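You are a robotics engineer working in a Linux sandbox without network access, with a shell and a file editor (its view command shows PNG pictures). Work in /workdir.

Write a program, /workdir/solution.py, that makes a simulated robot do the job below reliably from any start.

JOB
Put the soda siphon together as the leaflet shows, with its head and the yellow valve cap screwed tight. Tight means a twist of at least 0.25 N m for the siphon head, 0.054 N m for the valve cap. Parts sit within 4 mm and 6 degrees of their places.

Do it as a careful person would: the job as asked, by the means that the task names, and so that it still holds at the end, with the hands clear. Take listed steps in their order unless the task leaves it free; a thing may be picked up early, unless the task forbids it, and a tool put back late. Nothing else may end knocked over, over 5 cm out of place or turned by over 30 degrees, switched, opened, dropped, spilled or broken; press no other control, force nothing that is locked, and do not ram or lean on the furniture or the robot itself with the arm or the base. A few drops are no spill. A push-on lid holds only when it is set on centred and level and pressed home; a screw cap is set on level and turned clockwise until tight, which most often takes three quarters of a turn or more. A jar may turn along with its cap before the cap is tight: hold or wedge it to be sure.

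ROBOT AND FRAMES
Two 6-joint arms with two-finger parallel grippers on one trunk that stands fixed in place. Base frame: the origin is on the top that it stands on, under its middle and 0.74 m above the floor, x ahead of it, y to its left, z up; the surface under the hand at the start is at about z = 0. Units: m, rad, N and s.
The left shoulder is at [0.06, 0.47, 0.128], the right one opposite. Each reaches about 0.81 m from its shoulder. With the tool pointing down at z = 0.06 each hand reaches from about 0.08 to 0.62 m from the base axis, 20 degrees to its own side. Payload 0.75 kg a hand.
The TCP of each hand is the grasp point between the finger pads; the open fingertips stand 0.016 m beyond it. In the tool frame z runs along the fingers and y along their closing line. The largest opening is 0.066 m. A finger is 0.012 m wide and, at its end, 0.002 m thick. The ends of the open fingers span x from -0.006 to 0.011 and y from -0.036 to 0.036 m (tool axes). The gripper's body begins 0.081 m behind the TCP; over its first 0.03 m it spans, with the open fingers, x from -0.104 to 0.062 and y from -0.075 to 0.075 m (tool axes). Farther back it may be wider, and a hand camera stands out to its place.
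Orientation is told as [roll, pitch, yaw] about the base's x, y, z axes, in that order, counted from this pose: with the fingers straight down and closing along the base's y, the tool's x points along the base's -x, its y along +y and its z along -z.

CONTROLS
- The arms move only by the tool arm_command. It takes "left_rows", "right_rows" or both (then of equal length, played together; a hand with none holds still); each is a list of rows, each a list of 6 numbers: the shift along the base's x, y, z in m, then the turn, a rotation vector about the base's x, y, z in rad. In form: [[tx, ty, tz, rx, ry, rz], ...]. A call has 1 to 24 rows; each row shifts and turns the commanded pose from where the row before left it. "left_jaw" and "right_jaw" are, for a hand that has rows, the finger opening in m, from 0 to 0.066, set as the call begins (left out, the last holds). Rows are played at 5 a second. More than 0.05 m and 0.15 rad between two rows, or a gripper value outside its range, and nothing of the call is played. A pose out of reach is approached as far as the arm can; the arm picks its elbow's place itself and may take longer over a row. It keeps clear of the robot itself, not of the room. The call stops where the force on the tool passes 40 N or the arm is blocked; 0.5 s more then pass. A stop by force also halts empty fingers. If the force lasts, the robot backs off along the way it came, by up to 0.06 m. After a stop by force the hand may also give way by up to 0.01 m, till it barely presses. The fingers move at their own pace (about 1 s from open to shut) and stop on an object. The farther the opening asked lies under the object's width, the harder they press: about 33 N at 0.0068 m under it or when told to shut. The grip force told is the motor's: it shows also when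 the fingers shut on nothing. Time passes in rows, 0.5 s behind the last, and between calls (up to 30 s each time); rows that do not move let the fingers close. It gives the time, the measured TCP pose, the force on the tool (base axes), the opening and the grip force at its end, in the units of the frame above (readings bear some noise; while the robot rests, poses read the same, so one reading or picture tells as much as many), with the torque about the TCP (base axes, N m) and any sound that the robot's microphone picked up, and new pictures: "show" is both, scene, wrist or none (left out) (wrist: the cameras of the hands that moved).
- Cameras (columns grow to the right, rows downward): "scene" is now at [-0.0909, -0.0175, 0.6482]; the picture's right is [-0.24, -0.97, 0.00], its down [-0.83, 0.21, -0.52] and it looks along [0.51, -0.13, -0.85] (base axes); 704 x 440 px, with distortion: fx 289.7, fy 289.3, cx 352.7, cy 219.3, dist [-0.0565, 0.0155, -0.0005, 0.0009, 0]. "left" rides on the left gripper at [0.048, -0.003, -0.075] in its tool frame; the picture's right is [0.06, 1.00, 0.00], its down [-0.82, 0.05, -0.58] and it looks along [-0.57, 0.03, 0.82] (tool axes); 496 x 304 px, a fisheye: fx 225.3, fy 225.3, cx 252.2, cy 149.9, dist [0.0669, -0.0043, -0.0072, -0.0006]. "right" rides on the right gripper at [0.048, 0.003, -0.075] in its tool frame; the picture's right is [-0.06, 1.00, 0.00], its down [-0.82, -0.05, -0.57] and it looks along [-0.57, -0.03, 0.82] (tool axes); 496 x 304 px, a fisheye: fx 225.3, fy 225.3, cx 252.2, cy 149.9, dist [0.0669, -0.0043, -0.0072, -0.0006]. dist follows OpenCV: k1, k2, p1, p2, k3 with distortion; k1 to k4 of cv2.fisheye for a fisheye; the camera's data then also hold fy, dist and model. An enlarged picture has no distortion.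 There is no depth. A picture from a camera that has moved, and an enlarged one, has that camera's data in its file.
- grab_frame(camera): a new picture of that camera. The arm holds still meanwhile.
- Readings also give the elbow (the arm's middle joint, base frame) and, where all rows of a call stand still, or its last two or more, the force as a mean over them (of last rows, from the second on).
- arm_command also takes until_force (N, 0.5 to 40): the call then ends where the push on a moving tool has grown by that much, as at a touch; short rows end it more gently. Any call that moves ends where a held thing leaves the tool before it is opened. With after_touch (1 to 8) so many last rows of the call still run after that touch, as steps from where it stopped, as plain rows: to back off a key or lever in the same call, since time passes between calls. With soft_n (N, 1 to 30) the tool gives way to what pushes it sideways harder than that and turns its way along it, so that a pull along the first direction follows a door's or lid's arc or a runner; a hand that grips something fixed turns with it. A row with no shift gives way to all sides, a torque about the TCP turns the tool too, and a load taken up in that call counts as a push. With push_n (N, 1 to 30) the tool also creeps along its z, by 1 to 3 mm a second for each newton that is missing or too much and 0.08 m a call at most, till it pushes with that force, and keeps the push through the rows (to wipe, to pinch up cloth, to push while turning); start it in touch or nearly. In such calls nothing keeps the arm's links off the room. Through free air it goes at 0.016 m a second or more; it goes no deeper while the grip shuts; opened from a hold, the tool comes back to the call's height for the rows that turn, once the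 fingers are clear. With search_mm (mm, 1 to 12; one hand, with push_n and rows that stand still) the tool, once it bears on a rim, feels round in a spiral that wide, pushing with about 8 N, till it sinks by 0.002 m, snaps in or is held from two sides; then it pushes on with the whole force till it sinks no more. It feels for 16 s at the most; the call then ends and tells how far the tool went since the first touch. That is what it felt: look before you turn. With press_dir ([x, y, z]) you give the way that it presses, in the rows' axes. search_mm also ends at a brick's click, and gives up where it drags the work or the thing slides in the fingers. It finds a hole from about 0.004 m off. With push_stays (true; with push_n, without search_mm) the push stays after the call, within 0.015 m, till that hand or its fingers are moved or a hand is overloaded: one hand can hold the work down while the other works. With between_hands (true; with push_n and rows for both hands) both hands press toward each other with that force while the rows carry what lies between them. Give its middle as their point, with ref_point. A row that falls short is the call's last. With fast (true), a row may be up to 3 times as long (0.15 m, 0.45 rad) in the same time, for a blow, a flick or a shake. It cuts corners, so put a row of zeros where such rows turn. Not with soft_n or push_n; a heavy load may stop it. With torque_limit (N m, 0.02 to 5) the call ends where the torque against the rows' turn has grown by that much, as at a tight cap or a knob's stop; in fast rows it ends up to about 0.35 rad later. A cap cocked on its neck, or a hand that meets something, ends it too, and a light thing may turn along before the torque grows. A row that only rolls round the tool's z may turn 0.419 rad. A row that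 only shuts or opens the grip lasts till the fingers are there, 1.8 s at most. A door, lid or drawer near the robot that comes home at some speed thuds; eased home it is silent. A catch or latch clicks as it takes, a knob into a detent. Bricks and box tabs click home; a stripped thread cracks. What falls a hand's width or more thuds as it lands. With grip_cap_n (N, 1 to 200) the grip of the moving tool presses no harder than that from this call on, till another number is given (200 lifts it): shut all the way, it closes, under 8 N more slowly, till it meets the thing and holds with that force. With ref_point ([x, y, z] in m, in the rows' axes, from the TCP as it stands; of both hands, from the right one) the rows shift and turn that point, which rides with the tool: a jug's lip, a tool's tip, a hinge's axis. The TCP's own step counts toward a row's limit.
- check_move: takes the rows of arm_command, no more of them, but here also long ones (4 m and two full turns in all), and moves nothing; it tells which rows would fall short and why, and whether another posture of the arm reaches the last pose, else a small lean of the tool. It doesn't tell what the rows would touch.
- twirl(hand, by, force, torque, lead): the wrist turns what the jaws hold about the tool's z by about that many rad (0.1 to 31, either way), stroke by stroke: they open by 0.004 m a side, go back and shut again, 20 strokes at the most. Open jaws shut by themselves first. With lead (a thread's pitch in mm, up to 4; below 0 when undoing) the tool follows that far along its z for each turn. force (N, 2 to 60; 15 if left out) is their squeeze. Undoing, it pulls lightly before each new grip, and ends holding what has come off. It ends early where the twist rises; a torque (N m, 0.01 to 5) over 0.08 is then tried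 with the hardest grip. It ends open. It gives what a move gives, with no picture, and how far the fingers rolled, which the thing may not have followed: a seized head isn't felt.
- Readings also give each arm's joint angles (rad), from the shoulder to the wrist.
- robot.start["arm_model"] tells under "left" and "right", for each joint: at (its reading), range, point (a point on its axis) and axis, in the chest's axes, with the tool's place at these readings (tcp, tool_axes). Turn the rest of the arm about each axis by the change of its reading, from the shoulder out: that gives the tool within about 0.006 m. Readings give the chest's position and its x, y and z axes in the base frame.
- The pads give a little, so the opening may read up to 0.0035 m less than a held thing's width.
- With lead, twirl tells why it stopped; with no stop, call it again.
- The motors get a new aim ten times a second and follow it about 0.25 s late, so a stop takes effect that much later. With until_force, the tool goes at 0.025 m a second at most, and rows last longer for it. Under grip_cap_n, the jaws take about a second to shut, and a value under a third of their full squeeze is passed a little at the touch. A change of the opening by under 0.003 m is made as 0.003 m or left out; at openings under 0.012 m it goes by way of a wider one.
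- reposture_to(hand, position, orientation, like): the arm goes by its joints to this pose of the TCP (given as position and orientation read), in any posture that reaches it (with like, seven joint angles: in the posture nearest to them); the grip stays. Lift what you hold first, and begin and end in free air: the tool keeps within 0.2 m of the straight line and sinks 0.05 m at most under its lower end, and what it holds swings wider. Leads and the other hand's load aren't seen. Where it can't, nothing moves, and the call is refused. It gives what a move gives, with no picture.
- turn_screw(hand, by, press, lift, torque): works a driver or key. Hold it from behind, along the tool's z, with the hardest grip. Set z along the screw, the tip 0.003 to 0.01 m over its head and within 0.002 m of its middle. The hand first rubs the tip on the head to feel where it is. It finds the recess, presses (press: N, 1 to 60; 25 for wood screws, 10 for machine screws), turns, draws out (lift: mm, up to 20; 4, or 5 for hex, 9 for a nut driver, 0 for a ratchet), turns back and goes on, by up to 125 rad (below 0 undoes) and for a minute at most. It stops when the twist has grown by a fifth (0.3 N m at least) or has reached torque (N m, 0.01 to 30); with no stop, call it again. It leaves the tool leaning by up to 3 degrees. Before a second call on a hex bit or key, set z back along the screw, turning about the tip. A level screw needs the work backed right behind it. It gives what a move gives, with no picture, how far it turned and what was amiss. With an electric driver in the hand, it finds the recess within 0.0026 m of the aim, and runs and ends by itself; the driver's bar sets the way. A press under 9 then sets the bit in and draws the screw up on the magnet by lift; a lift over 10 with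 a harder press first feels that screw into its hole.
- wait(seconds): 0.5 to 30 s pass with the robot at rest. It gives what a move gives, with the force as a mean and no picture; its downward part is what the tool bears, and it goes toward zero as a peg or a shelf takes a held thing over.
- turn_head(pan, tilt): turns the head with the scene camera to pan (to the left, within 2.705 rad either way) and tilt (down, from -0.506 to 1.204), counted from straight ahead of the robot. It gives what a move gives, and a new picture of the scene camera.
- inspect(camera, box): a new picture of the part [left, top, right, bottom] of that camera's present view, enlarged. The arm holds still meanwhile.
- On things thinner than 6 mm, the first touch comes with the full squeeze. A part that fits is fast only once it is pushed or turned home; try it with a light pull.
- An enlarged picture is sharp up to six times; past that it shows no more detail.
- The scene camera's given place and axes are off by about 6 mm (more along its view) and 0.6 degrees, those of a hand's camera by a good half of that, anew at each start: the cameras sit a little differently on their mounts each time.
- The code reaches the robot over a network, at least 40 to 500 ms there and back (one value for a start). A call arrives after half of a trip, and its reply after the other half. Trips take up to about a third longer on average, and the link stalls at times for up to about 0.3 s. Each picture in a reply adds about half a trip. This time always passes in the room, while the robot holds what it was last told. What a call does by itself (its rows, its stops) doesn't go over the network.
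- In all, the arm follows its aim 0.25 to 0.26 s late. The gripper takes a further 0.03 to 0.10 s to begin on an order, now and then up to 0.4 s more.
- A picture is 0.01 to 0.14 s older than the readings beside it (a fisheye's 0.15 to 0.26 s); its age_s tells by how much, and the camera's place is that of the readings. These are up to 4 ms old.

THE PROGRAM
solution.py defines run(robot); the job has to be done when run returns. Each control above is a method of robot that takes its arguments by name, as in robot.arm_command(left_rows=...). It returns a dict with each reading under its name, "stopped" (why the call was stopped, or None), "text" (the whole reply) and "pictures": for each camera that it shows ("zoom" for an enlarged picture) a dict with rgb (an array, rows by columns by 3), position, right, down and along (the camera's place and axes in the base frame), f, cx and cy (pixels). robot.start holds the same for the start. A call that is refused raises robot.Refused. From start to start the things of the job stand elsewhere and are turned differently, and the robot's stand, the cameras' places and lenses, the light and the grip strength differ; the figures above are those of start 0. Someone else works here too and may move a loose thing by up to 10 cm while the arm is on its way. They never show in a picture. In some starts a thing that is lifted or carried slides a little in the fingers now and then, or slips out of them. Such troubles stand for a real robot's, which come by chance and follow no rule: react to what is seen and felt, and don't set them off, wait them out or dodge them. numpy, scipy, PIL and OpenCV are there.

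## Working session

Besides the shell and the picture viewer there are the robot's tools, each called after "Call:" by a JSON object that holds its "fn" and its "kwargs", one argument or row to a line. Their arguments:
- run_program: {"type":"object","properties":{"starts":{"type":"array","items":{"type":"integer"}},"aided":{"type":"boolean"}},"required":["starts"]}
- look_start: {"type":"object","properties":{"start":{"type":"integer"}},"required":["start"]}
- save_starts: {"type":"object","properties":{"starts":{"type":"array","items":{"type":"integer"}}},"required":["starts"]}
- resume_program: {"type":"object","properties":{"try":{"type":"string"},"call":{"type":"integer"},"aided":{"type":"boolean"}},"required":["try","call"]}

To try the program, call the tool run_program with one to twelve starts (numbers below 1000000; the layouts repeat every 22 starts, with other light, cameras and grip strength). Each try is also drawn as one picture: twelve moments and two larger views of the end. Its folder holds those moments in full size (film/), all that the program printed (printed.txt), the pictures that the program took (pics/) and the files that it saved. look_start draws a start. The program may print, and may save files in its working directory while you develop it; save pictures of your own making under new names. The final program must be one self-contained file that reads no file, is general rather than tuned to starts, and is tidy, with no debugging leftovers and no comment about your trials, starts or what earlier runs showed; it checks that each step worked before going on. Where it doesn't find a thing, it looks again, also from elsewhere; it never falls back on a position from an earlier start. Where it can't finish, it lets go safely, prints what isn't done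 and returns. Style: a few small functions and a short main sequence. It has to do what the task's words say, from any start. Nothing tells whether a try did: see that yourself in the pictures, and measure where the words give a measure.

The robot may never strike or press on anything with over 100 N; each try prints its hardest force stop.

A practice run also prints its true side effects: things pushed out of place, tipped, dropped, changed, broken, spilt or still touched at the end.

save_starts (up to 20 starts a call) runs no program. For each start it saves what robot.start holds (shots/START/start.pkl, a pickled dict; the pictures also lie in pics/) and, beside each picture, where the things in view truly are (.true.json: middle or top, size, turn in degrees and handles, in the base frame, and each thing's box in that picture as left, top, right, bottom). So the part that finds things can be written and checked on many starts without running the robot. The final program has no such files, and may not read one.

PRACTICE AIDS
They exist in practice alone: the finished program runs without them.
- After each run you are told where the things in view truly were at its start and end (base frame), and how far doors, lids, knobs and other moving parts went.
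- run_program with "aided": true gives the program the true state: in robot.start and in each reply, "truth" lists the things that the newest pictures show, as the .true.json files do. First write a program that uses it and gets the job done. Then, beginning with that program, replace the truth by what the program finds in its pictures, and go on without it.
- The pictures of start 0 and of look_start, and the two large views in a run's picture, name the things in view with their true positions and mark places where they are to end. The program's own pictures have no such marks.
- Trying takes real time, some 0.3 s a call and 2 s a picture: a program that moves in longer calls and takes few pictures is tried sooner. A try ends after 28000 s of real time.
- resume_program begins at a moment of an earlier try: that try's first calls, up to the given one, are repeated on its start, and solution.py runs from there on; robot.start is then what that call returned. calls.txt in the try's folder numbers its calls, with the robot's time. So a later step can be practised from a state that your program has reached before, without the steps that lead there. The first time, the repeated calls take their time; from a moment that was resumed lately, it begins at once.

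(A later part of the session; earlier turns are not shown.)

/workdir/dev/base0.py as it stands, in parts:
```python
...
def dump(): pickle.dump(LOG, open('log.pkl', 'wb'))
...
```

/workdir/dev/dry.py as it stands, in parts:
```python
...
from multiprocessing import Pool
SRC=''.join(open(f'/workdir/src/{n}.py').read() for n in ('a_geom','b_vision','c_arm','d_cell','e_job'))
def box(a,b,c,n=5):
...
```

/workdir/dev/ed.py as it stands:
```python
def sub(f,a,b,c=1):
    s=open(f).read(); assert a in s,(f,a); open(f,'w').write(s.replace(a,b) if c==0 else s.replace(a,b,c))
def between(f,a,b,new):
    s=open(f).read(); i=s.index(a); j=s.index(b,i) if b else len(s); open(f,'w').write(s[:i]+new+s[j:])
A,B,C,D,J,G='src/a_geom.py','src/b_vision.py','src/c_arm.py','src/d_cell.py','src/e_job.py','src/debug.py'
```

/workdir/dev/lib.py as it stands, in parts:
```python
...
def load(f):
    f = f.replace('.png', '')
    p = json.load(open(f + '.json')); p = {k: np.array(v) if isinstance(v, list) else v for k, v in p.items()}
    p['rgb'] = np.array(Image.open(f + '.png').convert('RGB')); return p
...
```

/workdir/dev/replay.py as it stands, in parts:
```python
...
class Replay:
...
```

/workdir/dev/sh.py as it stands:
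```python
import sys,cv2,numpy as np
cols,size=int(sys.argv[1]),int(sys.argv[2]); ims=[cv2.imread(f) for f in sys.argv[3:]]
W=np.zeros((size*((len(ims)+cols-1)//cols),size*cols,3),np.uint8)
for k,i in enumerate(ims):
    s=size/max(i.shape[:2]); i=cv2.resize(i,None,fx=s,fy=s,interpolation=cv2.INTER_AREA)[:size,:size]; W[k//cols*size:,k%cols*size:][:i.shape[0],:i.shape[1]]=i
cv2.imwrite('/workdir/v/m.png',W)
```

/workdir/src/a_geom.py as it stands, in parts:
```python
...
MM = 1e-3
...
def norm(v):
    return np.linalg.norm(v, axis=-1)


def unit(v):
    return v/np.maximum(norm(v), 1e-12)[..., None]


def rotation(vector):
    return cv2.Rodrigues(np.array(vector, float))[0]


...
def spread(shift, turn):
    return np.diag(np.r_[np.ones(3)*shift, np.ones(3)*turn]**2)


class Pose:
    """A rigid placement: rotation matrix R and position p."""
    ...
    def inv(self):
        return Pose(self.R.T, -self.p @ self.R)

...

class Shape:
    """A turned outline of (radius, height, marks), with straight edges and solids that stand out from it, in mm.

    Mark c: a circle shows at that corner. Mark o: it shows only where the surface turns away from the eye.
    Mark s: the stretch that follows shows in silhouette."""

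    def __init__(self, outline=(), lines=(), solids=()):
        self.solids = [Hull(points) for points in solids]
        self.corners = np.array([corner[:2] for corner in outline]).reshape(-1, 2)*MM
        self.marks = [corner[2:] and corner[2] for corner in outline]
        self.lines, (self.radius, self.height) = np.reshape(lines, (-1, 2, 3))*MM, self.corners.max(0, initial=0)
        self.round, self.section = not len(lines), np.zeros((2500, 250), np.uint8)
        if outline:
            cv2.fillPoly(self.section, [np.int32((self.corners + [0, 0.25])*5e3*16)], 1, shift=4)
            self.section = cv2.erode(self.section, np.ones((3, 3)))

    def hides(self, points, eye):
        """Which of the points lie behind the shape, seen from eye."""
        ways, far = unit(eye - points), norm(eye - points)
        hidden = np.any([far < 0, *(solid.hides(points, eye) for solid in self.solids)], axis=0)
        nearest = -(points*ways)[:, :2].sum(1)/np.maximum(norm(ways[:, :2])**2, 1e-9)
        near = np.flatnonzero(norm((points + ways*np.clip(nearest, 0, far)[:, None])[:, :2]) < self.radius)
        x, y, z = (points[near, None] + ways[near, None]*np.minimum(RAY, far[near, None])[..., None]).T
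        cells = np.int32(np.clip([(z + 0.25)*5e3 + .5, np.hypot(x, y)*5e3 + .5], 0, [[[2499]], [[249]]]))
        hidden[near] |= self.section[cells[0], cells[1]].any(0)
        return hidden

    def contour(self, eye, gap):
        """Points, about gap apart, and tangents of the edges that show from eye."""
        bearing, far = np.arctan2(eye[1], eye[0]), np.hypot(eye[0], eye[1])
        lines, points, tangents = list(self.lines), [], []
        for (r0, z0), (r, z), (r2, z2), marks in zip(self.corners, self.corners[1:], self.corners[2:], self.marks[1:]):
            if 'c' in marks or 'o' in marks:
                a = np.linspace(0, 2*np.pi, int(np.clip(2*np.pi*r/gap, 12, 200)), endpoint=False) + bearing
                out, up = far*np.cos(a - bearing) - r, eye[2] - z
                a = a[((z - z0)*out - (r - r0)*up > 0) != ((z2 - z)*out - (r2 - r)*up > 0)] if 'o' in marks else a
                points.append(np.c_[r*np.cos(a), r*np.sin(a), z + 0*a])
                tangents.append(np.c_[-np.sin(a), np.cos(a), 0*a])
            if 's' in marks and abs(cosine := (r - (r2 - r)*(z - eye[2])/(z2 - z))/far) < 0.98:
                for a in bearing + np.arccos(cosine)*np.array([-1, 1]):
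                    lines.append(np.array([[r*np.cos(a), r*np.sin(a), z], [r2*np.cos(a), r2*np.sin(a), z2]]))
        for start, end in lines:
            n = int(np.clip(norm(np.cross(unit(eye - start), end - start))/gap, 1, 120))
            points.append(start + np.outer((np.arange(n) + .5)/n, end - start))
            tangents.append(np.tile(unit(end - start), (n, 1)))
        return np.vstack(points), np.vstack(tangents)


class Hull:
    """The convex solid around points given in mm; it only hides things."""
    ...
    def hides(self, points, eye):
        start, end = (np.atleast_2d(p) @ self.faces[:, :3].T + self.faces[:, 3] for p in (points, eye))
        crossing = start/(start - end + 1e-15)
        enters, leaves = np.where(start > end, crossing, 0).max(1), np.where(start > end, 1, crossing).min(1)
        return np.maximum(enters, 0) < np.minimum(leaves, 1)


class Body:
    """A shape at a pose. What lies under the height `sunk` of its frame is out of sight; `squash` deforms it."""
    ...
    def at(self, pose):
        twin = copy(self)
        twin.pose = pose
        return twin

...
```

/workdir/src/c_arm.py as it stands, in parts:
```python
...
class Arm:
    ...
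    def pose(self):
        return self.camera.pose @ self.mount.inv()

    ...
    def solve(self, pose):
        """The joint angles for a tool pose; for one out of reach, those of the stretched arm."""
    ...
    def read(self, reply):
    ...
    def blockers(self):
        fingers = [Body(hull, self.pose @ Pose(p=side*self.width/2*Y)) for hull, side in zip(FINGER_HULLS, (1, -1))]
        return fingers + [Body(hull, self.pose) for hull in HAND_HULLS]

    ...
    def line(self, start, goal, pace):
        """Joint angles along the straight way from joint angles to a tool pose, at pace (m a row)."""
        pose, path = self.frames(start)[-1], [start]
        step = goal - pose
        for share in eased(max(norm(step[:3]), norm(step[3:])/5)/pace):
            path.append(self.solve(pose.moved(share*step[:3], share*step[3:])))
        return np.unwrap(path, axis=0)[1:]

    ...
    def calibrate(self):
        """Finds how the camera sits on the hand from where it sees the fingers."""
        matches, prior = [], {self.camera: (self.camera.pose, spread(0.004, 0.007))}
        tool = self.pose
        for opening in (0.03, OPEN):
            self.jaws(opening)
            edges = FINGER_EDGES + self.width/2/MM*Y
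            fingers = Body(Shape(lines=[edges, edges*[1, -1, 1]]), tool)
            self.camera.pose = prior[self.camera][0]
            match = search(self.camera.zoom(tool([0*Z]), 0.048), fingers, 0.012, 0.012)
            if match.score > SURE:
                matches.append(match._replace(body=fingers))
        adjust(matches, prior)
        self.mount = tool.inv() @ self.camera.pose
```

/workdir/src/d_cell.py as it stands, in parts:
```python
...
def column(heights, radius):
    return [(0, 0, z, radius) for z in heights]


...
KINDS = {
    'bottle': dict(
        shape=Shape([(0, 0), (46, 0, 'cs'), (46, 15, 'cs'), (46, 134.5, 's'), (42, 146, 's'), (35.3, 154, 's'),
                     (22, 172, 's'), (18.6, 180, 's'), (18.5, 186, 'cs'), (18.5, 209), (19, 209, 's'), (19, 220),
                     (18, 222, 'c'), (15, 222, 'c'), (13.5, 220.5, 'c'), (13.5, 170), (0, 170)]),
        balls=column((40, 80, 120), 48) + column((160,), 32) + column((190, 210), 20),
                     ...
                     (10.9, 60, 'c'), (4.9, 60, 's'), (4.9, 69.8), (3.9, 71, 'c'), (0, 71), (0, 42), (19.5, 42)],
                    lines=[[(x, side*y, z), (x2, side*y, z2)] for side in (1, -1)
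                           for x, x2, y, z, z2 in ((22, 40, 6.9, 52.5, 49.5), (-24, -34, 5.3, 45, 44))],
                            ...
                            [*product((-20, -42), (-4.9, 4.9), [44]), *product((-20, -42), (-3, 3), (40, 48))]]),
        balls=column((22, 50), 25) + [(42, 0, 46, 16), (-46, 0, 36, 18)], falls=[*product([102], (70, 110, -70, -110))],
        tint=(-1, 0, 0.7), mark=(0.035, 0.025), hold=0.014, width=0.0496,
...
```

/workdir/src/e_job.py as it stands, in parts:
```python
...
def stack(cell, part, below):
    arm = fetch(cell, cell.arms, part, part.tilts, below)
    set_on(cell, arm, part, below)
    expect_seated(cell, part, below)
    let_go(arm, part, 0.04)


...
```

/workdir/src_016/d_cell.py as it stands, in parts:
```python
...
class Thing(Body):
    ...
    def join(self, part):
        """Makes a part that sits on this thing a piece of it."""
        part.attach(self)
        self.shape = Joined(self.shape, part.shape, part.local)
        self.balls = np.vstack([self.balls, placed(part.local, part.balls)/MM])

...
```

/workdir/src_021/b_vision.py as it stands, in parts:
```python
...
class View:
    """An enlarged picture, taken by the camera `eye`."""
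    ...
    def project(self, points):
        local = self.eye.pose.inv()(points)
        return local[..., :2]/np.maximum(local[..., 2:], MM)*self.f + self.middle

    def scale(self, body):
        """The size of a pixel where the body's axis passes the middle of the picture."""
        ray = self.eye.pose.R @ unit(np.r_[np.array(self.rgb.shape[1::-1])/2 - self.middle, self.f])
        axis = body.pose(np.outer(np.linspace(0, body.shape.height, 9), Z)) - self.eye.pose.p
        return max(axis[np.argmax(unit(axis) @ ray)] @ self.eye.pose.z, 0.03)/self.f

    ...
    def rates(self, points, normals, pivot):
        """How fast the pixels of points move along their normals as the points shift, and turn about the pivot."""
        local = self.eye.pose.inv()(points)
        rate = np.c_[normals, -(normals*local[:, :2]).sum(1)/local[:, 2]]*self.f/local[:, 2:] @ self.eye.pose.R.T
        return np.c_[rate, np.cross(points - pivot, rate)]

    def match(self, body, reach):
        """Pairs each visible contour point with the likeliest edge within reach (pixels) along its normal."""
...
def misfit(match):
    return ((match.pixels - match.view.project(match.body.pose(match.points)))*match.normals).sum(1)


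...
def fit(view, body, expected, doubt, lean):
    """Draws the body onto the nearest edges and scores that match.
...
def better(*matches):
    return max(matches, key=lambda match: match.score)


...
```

View /workdir/v/m.png

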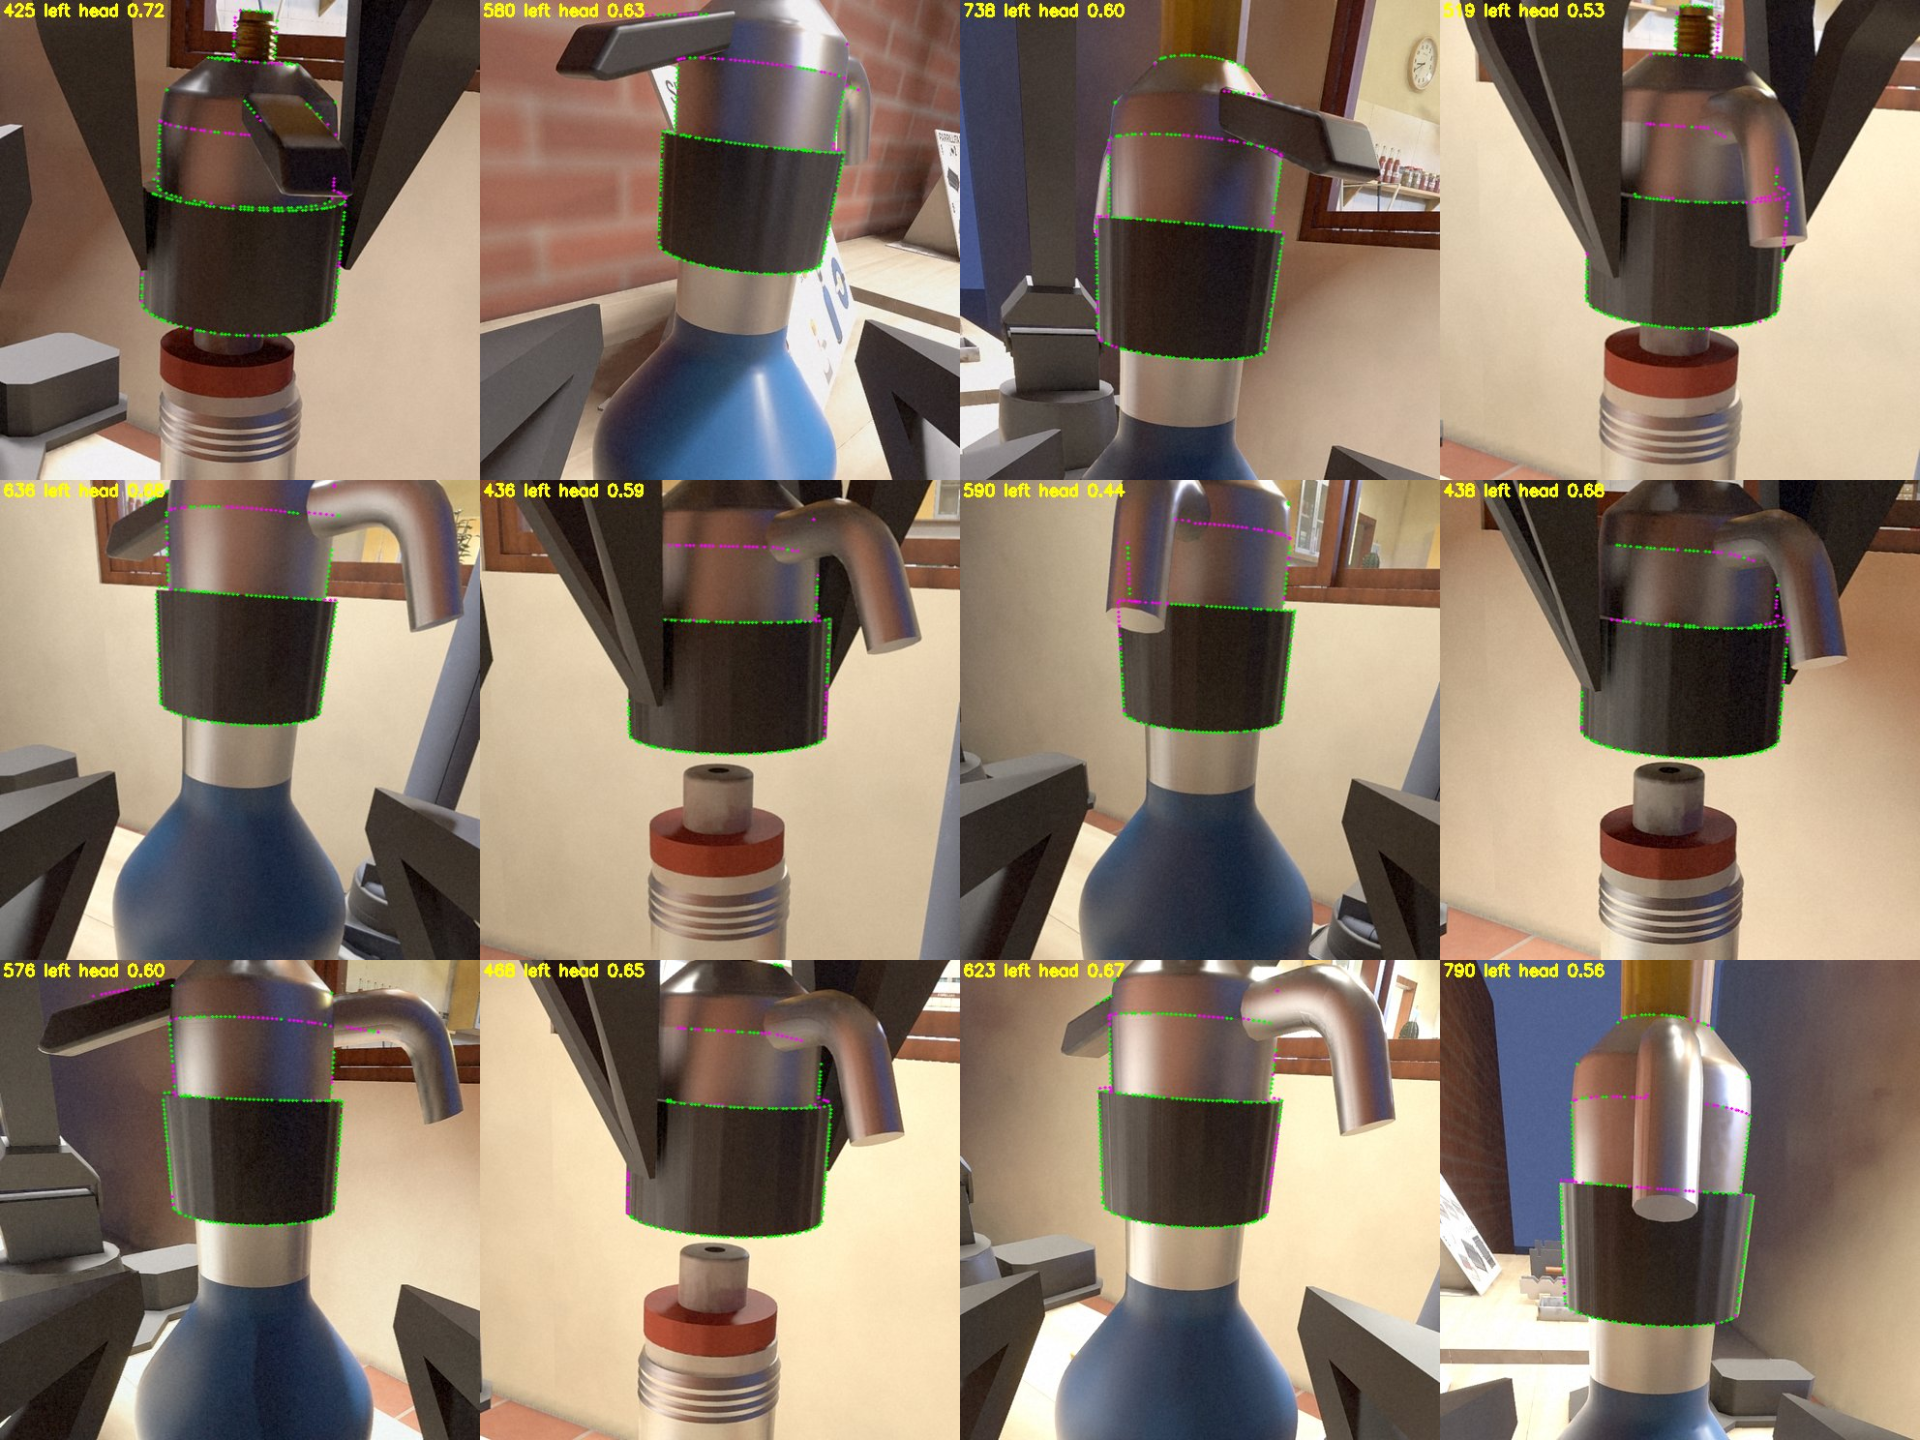

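```bash
cd /workdir; export OMP_NUM_THREADS=1; cat > /tmp/rp/grab.py <<'E'
# replays old runs with the old source and saves (picture, eye pose, head pose) of every head search
import sys, os, pickle, numpy as np
sys.path.insert(0,'/workdir/dev'); from replay import *
run='/workdir/runs/021_start'+sys.argv[1]
src=''.join(open(f'/workdir/src_021/{n}.py').read() for n in ('a_geom','b_vision','c_arm','d_cell','e_job','t1'))
G=dict(say=lambda *a:None,checkpoint=lambda *a:None); exec(src,G)
R=Replay(run); out=[]
_s=G['search']
def search(view,body,doubt,lean):
    m=_s(view,body,doubt,lean)
    P=lambda p:(p.R,p.p)
    if getattr(body,'name','')=='siphon head' and m.body and m.score>.4:
        out.append(dict(n=R.n,cam=view.eye.name,pic=dict(rgb=view.rgb,f=view.f,cx=view.middle[0],cy=view.middle[1]),eye=P(view.eye.pose),pose=P(m.body.pose),score=m.score,
          hulls=[(b.shape.faces,P(b.pose)) for b in m.body.blockers() if hasattr(b.shape,'faces')]))
    return m
G['search']=search
try: G['run'](R)
except Done: pass
print(R.n,len(out)); pickle.dump(out,open(f'/tmp/rp/heads{sys.argv[1]}.pkl','wb'))
E
ls src_021; cd /tmp/rp; (python3 grab.py 30; python3 grab.py 23) 2>&1 | tail -5;  cat /tmp/rp/dry_all.txt | cut -c1-200
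```

```text
a_geom.py
b_vision.py
c_arm.py
d_cell.py
debug.py
e_job.py
t1.py
t2.py
Setback: the left arm was stopped (stopped in row 12 (left hand): the force on the tool passed its limit at 46 N (the readings are from after the stop) (hand on the other arm); the commanded pose is now the measured one).
745 48
742 43
0: t389 cpu 81 route 58 bottle moved [-0.  0.] []
1: t387 cpu 83 route 59 bottle moved [-0.  0.] []
      cap r back_off<clear_hands limit -48
      cap r travel<park<back_off limit -47
2: t379 cpu 80 route 57 bottle moved [ 0. -0.] []
      cap r back_off<clear_hands limit -53
      cap r travel<park<back_off limit -52
3: t391 cpu 80 route 56 bottle moved [-0. -0.] []
      cap r back_off<clear_hands limit -54
      cap r travel<park<back_off limit -53
4: t429 cpu 97 route 70 bottle moved [  0. -20.] []
      cap r back_off<clear_hands limit -20
      cap r travel<park<back_off limit -20
5: t396 cpu 81 route 57 bottle moved [-0. -0.] []
6: t394 cpu 82 route 58 bottle moved [0. 0.] []
      cap r back_off<clear_hands limit -52
      cap r travel<park<back_off limit -52
7: t414 cpu 86 route 60 bottle moved [  5. -30.] []
      cap r back_off<clear_hands limit -21
      cap r travel<park<back_off limit -21
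8: t359 cpu 79 route 56 bottle moved [-0. -0.] []
9: t387 cpu 79 route 56 bottle moved [0. 0.] []
      cap l travel<park<back_off head 4
```

```bash
cd /workdir; export OMP_NUM_THREADS=1; cat > /tmp/rp/meas.py <<'E'
import pickle, numpy as np, cv2
exec(''.join(open(f'/workdir/src/{n}.py').read() for n in ('a_geom','b_vision','c_arm','d_cell')))
H=pickle.load(open('/tmp/rp/heads30.pkl','rb'))+pickle.load(open('/tmp/rp/heads23.pkl','rb'))
print([(h['n'],h['cam'],round(h['score'],2)) for h in H])
ims=[]
for h in H:
    if h['cam']=='left' and h['n'] in (576,580):
        eye,P=Pose(*h['eye']),Pose(*h['pose']); print(P.inv()(eye.p))
        x,z=np.meshgrid(np.arange(-65,65,.1),np.arange(75,15,-.1))
        loc=eye.inv()(P(np.stack([x,0*x,z],-1)*MM)); px=np.float32(loc[...,:2]/loc[...,2:]*h['pic']['f']+[h['pic']['cx'],h['pic']['cy']])
        im=cv2.remap((255*(h['pic']['rgb']/255.)**.6).astype(np.uint8),px,None,cv2.INTER_LINEAR)[...,::-1].copy()
        for a in range(-60,61,10): cv2.line(im,((a+65)*10,0),((a+65)*10,600),(0,255,0),1); cv2.putText(im,str(a),((a+65)*10+2,14),0,.5,(0,255,255),1)
        for a in range(20,71,10): cv2.line(im,(0,(75-a)*10),(1300,(75-a)*10),(0,255,0),1); cv2.putText(im,str(a),(2,(75-a)*10-2),0,.5,(0,255,255),1)
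        ims.append(im)
cv2.imwrite('/workdir/v/m.png',np.vstack(ims[:2]))
E
python3 /tmp/rp/meas.py
```

```text
[(24, 'scene', np.float64(0.77)), (281, 'scene', np.float64(0.8)), (382, 'right', np.float64(0.69)), (385, 'right', np.float64(0.67)), (396, 'right', np.float64(0.76)), (411, 'right', np.float64(0.68)), (422, 'right', np.float64(0.57)), (426, 'right', np.float64(0.61)), (426, 'left', np.float64(0.73)), (426, 'scene', np.float64(0.61)), (431, 'right', np.float64(0.52)), (431, 'left', np.float64(0.68)), (431, 'scene', np.float64(0.69)), (438, 'right', np.float64(0.55)), (438, 'left', np.float64(0.68)), (438, 'scene', np.float64(0.58)), (438, 'scene', np.float64(0.57)), (447, 'right', np.float64(0.59)), (447, 'left', np.float64(0.68)), (447, 'scene', np.float64(0.5)), (447, 'scene', np.float64(0.53)), (464, 'right', np.float64(0.56)), (464, 'left', np.float64(0.58)), (464, 'scene', np.float64(0.46)), (464, 'scene', np.float64(0.49)), (476, 'right', np.float64(0.68)), (476, 'left', np.float64(0.53)), (476, 'scene', np.float64(0.58)), (576, 'left', np.float64(0.6)), (576, 'right', np.float64(0.68)), (576, 'scene', np.float64(0.65)), (621, 'right', np.float64(0.82)), (621, 'left', np.float64(0.6)), (621, 'scene', np.float64(0.67)), (626, 'right', np.float64(0.72)), (626, 'left', np.float64(0.62)), (626, 'scene', np.float64(0.55)), (632, 'right', np.float64(0.71)), (632, 'left', np.float64(0.56)), (632, 'scene', np.float64(0.57)), (643, 'right', np.float64(0.75)), (643, 'left', np.float64(0.65)), (643, 'scene', np.float64(0.64)), (741, 'left', np.float64(0.52)), (741, 'right', np.float64(0.46)), (741, 'scene', np.float64(0.67)), (741, 'left', np.float64(0.58)), (741, 'right', np.float64(0.69)), (26, 'scene', np.float64(0.83)), (345, 'right', np.float64(0.8)), (348, 'right',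 np.float64(0.77)), (367, 'right', np.float64(0.83)), (384, 'right', np.float64(0.78)), (393, 'right', np.float64(0.67)), (397, 'right', np.float64(0.65)), (397, 'left', np.float64(0.71)), (397, 'scene', np.float64(0.76)), (402, 'right', np.float64(0.61)), (402, 'left', np.float64(0.67)), (402, 'scene', np.float64(0.79)), (417, 'right', np.float64(0.53)), (417, 'left', np.float64(0.65)), (417, 'scene', np.float64(0.79)), (425, 'right', np.float64(0.62)), (425, 'left', np.float64(0.72)), (425, 'scene', np.float64(0.77)), (444, 'right', np.float64(0.65)), (444, 'left', np.float64(0.63)), (444, 'scene', np.float64(0.73)), (455, 'right', np.float64(0.7)), (455, 'left', np.float64(0.6)), (455, 'scene', np.float64(0.78)), (580, 'left', np.float64(0.63)), (580, 'right', np.float64(0.77)), (580, 'scene', np.float64(0.43)), (580, 'scene', np.float64(0.68)), (642, 'right', np.float64(0.86)), (642, 'left', np.float64(0.67)), (642, 'scene', np.float64(0.85)), (647, 'right', np.float64(0.86)), (647, 'left', np.float64(0.65)), (647, 'scene', np.float64(0.8)), (657, 'right', np.float64(0.89)), (657, 'left', np.float64(0.67)), (657, 'scene', np.float64(0.86)), (669, 'right', np.float64(0.88)), (669, 'left', np.float64(0.65)), (669, 'scene', np.float64(0.89)), (738, 'left', np.float64(0.6)), (738, 'right', np.float64(0.85)), (738, 'scene', np.float64(0.81))]
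[-0.02593829  0.1537595   0.03354162]
[0.0948168  0.11851557 0.03478479]
```

View /workdir/v/m.png

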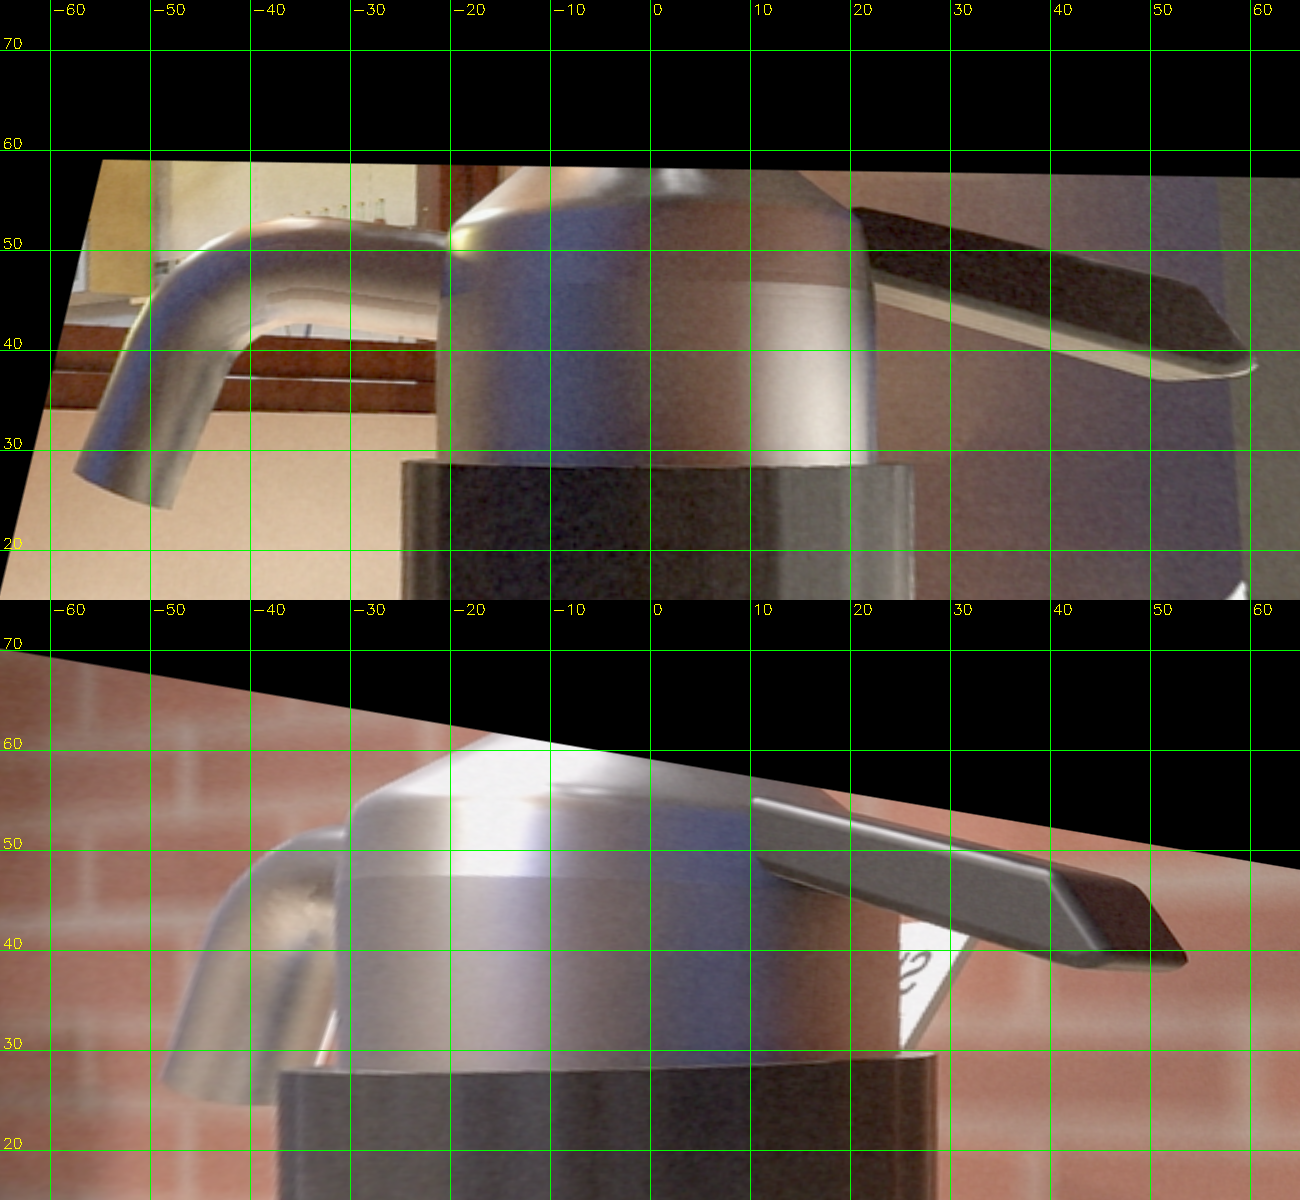

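```bash
cd /workdir; export OMP_NUM_THREADS=1; cp -r src /tmp/rp/src_before_rods; python3 - <<'E'
exec(open('dev/ed.py').read())
between(A,'class Shape:','    def hides(self, points, eye):\n        """Which','''class Shape:
    """A turned outline of (radius, height, marks), in mm, and what stands out from it: rods (start, end, radius),
    of which those without a radius are edges, and solids.

    Mark c: a circle shows at that corner. Mark o: it shows only where the surface turns away from the eye.
    Mark s: the stretch that follows shows in silhouette."""

    def __init__(self, outline=(), rods=(), solids=()):
        self.rods = [(np.multiply(start, MM), np.multiply(end, MM), radius*MM) for start, end, radius in rods]
        cores = [[end + 0.95*radius*rotation(turn*unit(np.subtract(*ends))) @ Y for end in ends for turn in np.arange(8)*np.pi/4]
                 for *ends, radius in rods if radius]
        self.solids = [Hull(points) for points in (*solids, *cores)]
        self.corners = np.array([corner[:2] for corner in outline]).reshape(-1, 2)*MM
        self.marks = [corner[2:] and corner[2] for corner in outline]
        self.radius, self.height = self.corners.max(0, initial=0)
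        self.round, self.section = not rods, np.zeros((2500, 250), np.uint8)
        if outline:
            cv2.fillPoly(self.section, [np.int32((self.corners + [0, 0.25])*5e3*16)], 1, shift=4)
            self.section = cv2.erode(self.section, np.ones((3, 3)))

''')
sub(A,"        lines, points, tangents = list(self.lines), [], []\n","""        points, tangents = [], []
        lines = [[start, end] + side*unit(np.cross(end - start, eye - start)) for start, end, radius in self.rods
                 for side in {radius, -radius}]
""")
sub(C,"Shape(lines=[edges, edges*[1, -1, 1]])","Shape(rods=[(*edge, 0) for edge in (*edges, *edges*[1, -1, 1])])")
between(D,"                    lines=[[(x, side*y","        balls=column((22, 50)","""                    rods=[((-22, 0, 45.9), (-35, 0, 47.5), 5.5), ((-47.2, 0, 39.5), (-52.7, 0, 26), 5.5),
                          *(((22, y, z), (50, y, z - 7), 0) for y in (-6.9, 6.9) for z in (52, 46))],
                    solids=[[(x, y, z - 0.25*x) for x, y, z in product((19, 54), (-6.6, 6.6), (51.8, 57.2))]]),
""")
E
cat > /tmp/rp/fithead.py <<'E'
import pickle, numpy as np, cv2, sys
exec(''.join(open(f'/workdir/src/{n}.py').read() for n in ('a_geom','b_vision','c_arm','d_cell')))
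from scipy.optimize import least_squares
np.set_printoptions(precision=2,suppress=True,linewidth=200)
H=pickle.load(open('/tmp/rp/heads30.pkl','rb'))+pickle.load(open('/tmp/rp/heads23.pkl','rb'))
H=[h for i,h in enumerate(H) if i%2==0 or h['n'] in (576,580,741,738)]
S0=KINDS['siphon head']['shape']; OUT=[(*(c/MM),m) if m else tuple(c/MM) for c,m in zip(S0.corners,S0.marks)]
def shape(p):
    z1,z2,x3,x4,r,w,t0,t1,b0,b1=p
    return Shape(OUT,rods=[((-22,0,z1),(-35,0,z2),r),((x3,0,39.5),(x4,0,26),r),*(((22,y,a),(50,y,b),0) for y in (-w,w) for a,b in ((t0,t1),(b0,b1)))],
      solids=[[(x,y,a+(b-a)*(x-22)/28) for x in (19,54) for y in (.3-w,w-.3) for a,b in ((t0-.3,t1-.3),(b0+.3,b1+.3))]])
class Eye: pass
V=[]
for h in H:
    e=Eye(); e.pose=Pose(*h['eye']); b=Body(S0,Pose(*h['pose'])); bs=[]
    for f,P in h['hulls']: hu=Hull.__new__(Hull); hu.faces=f; bs.append(Body(hu,Pose(*P)))
    b.bystanders=bs; V.append((View(h['pic'],e),b))
p=np.array([45.9,47.5,-47.2,-52.7,5.5,6.9,52,45,46,39])
for it in range(4):
    S=shape(p); J=[];E=[];W=[]; sc=[]
    for v,b in V:
        b.shape=S
        if it==0: b.pose=better(*[fit(v,b.at(b.pose@Pose(rotation(a*Z))),b.pose,.004,.1) for a in (-.2,-.1,0,.1,.2)]).body.pose
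        m=fit(v,b,b.pose,.004,.1); sc.append(m.score)
        m=v.match(b,np.round(max(3,(1.5 if it<2 else .8)*MM/v.scale(b)))); P=m.points/MM; eye=b.pose.inv()(v.eye.pose.p)/MM
        e=misfit(m); R=v.rates(b.pose(m.points),m.normals,b.pose.p); L=R[:,:3]@b.pose.R*MM; D=np.zeros((len(P),10))
        for i,q in enumerate(P):
            if np.hypot(*q[:2])<22 or q[2]<29.3 and q[0]>-30: continue
            if q[0]>21 and q[2]>33:
                s=(q[0]-22)/28; top=abs(q[2]-(p[6]+(p[7]-p[6])*s))<1; D[i,5]=L[i,1]*np.sign(q[1]); D[i,[6,7] if top else [8,9]]=L[i,2]*np.array([1-s,s])
            elif q[0]<-21 and q[2]>20:
                a,c=(np.array([-22,0,p[0]]),np.array([-35,0,p[1]])) if q[0]>-38 else (np.array([p[2],0,39.5]),np.array([p[3],0,26]))
                s=(q-a)@(c-a)/norm(c-a)**2; D[i,4]=L[i]@unit(q-a-s*(c-a))
                if q[0]>-38: D[i,:2]=L[i,2]*np.array([1-s,s])
                else: D[i,2:4]=L[i,0]*np.array([1-s,s])
        w=np.sqrt(m.weights/(1+(e/(3 if it<2 else 1.5))**2)); A=R*w[:,None]; Pj=np.eye(len(A))-A@np.linalg.solve(A.T@A+np.linalg.inv(spread(.01,.1)),A.T)
        J.append(Pj@(D*w[:,None])); E.append(Pj@(e*w))
    J,E=np.vstack(J),np.concatenate(E); p=p+np.linalg.solve(J.T@J+np.eye(10),J.T@E); print(p, np.mean(sc).round(3), np.mean([h['score'] for h in H]).round(3))
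ims=[]
for (v,b),h in zip(V,H):
    if h['n'] in (24,382,411,426,438,576,580,741,738,345) and len(ims)<15:
        m=fit(v,b,b.pose,.004,.1); im=(255*(v.rgb/255.)**.7).astype(np.uint8)[...,::-1].copy()
        for q,w in zip(v.project(b.pose(m.points)),m.weights): cv2.circle(im,tuple(int(x) for x in q),1,(0,255,0) if w>0 else (255,0,255),-1)
        cv2.putText(im,f"{h['score']:.2f}->{m.score:.2f}",(3,20),0,.7,(0,255,255),2); cv2.imwrite(f'/tmp/rp/h{len(ims):02d}.jpg',im); ims.append(0)
E
rm -f /tmp/rp/h??.jpg; time python3 /tmp/rp/fithead.py; python3 dev/sh.py 5 380 /tmp/rp/h??.jpg; tail -n +16 /tmp/rp/dry_all.txt | grep -v "cap r" | cut -c1-200
```

```text
[ 46.19  47.75 -47.63 -53.38   5.36   6.87  52.31  45.07  46.12  38.82] 0.617 0.67
[ 46.39  47.98 -48.06 -53.78   5.31   6.85  52.4   45.12  46.18  38.61] 0.617 0.67
[ 46.43  48.09 -48.17 -53.86   5.33   6.84  52.41  45.18  46.22  38.53] 0.625 0.67
[ 46.49  48.26 -48.23 -53.93   5.35   6.83  52.41  45.17  46.28  38.36] 0.63 0.67
7: t414 cpu 86 route 60 bottle moved [  5. -30.] []
8: t359 cpu 79 route 56 bottle moved [-0. -0.] []
9: t387 cpu 79 route 56 bottle moved [0. 0.] []
      cap l travel<park<back_off head 4
10: t386 cpu 79 route 55 bottle moved [-0.  0.] []
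11: t380 cpu 80 route 57 bottle moved [-0.  0.] []
real	0m54.122s
user	0m37.402s
sys	0m0.451s
```

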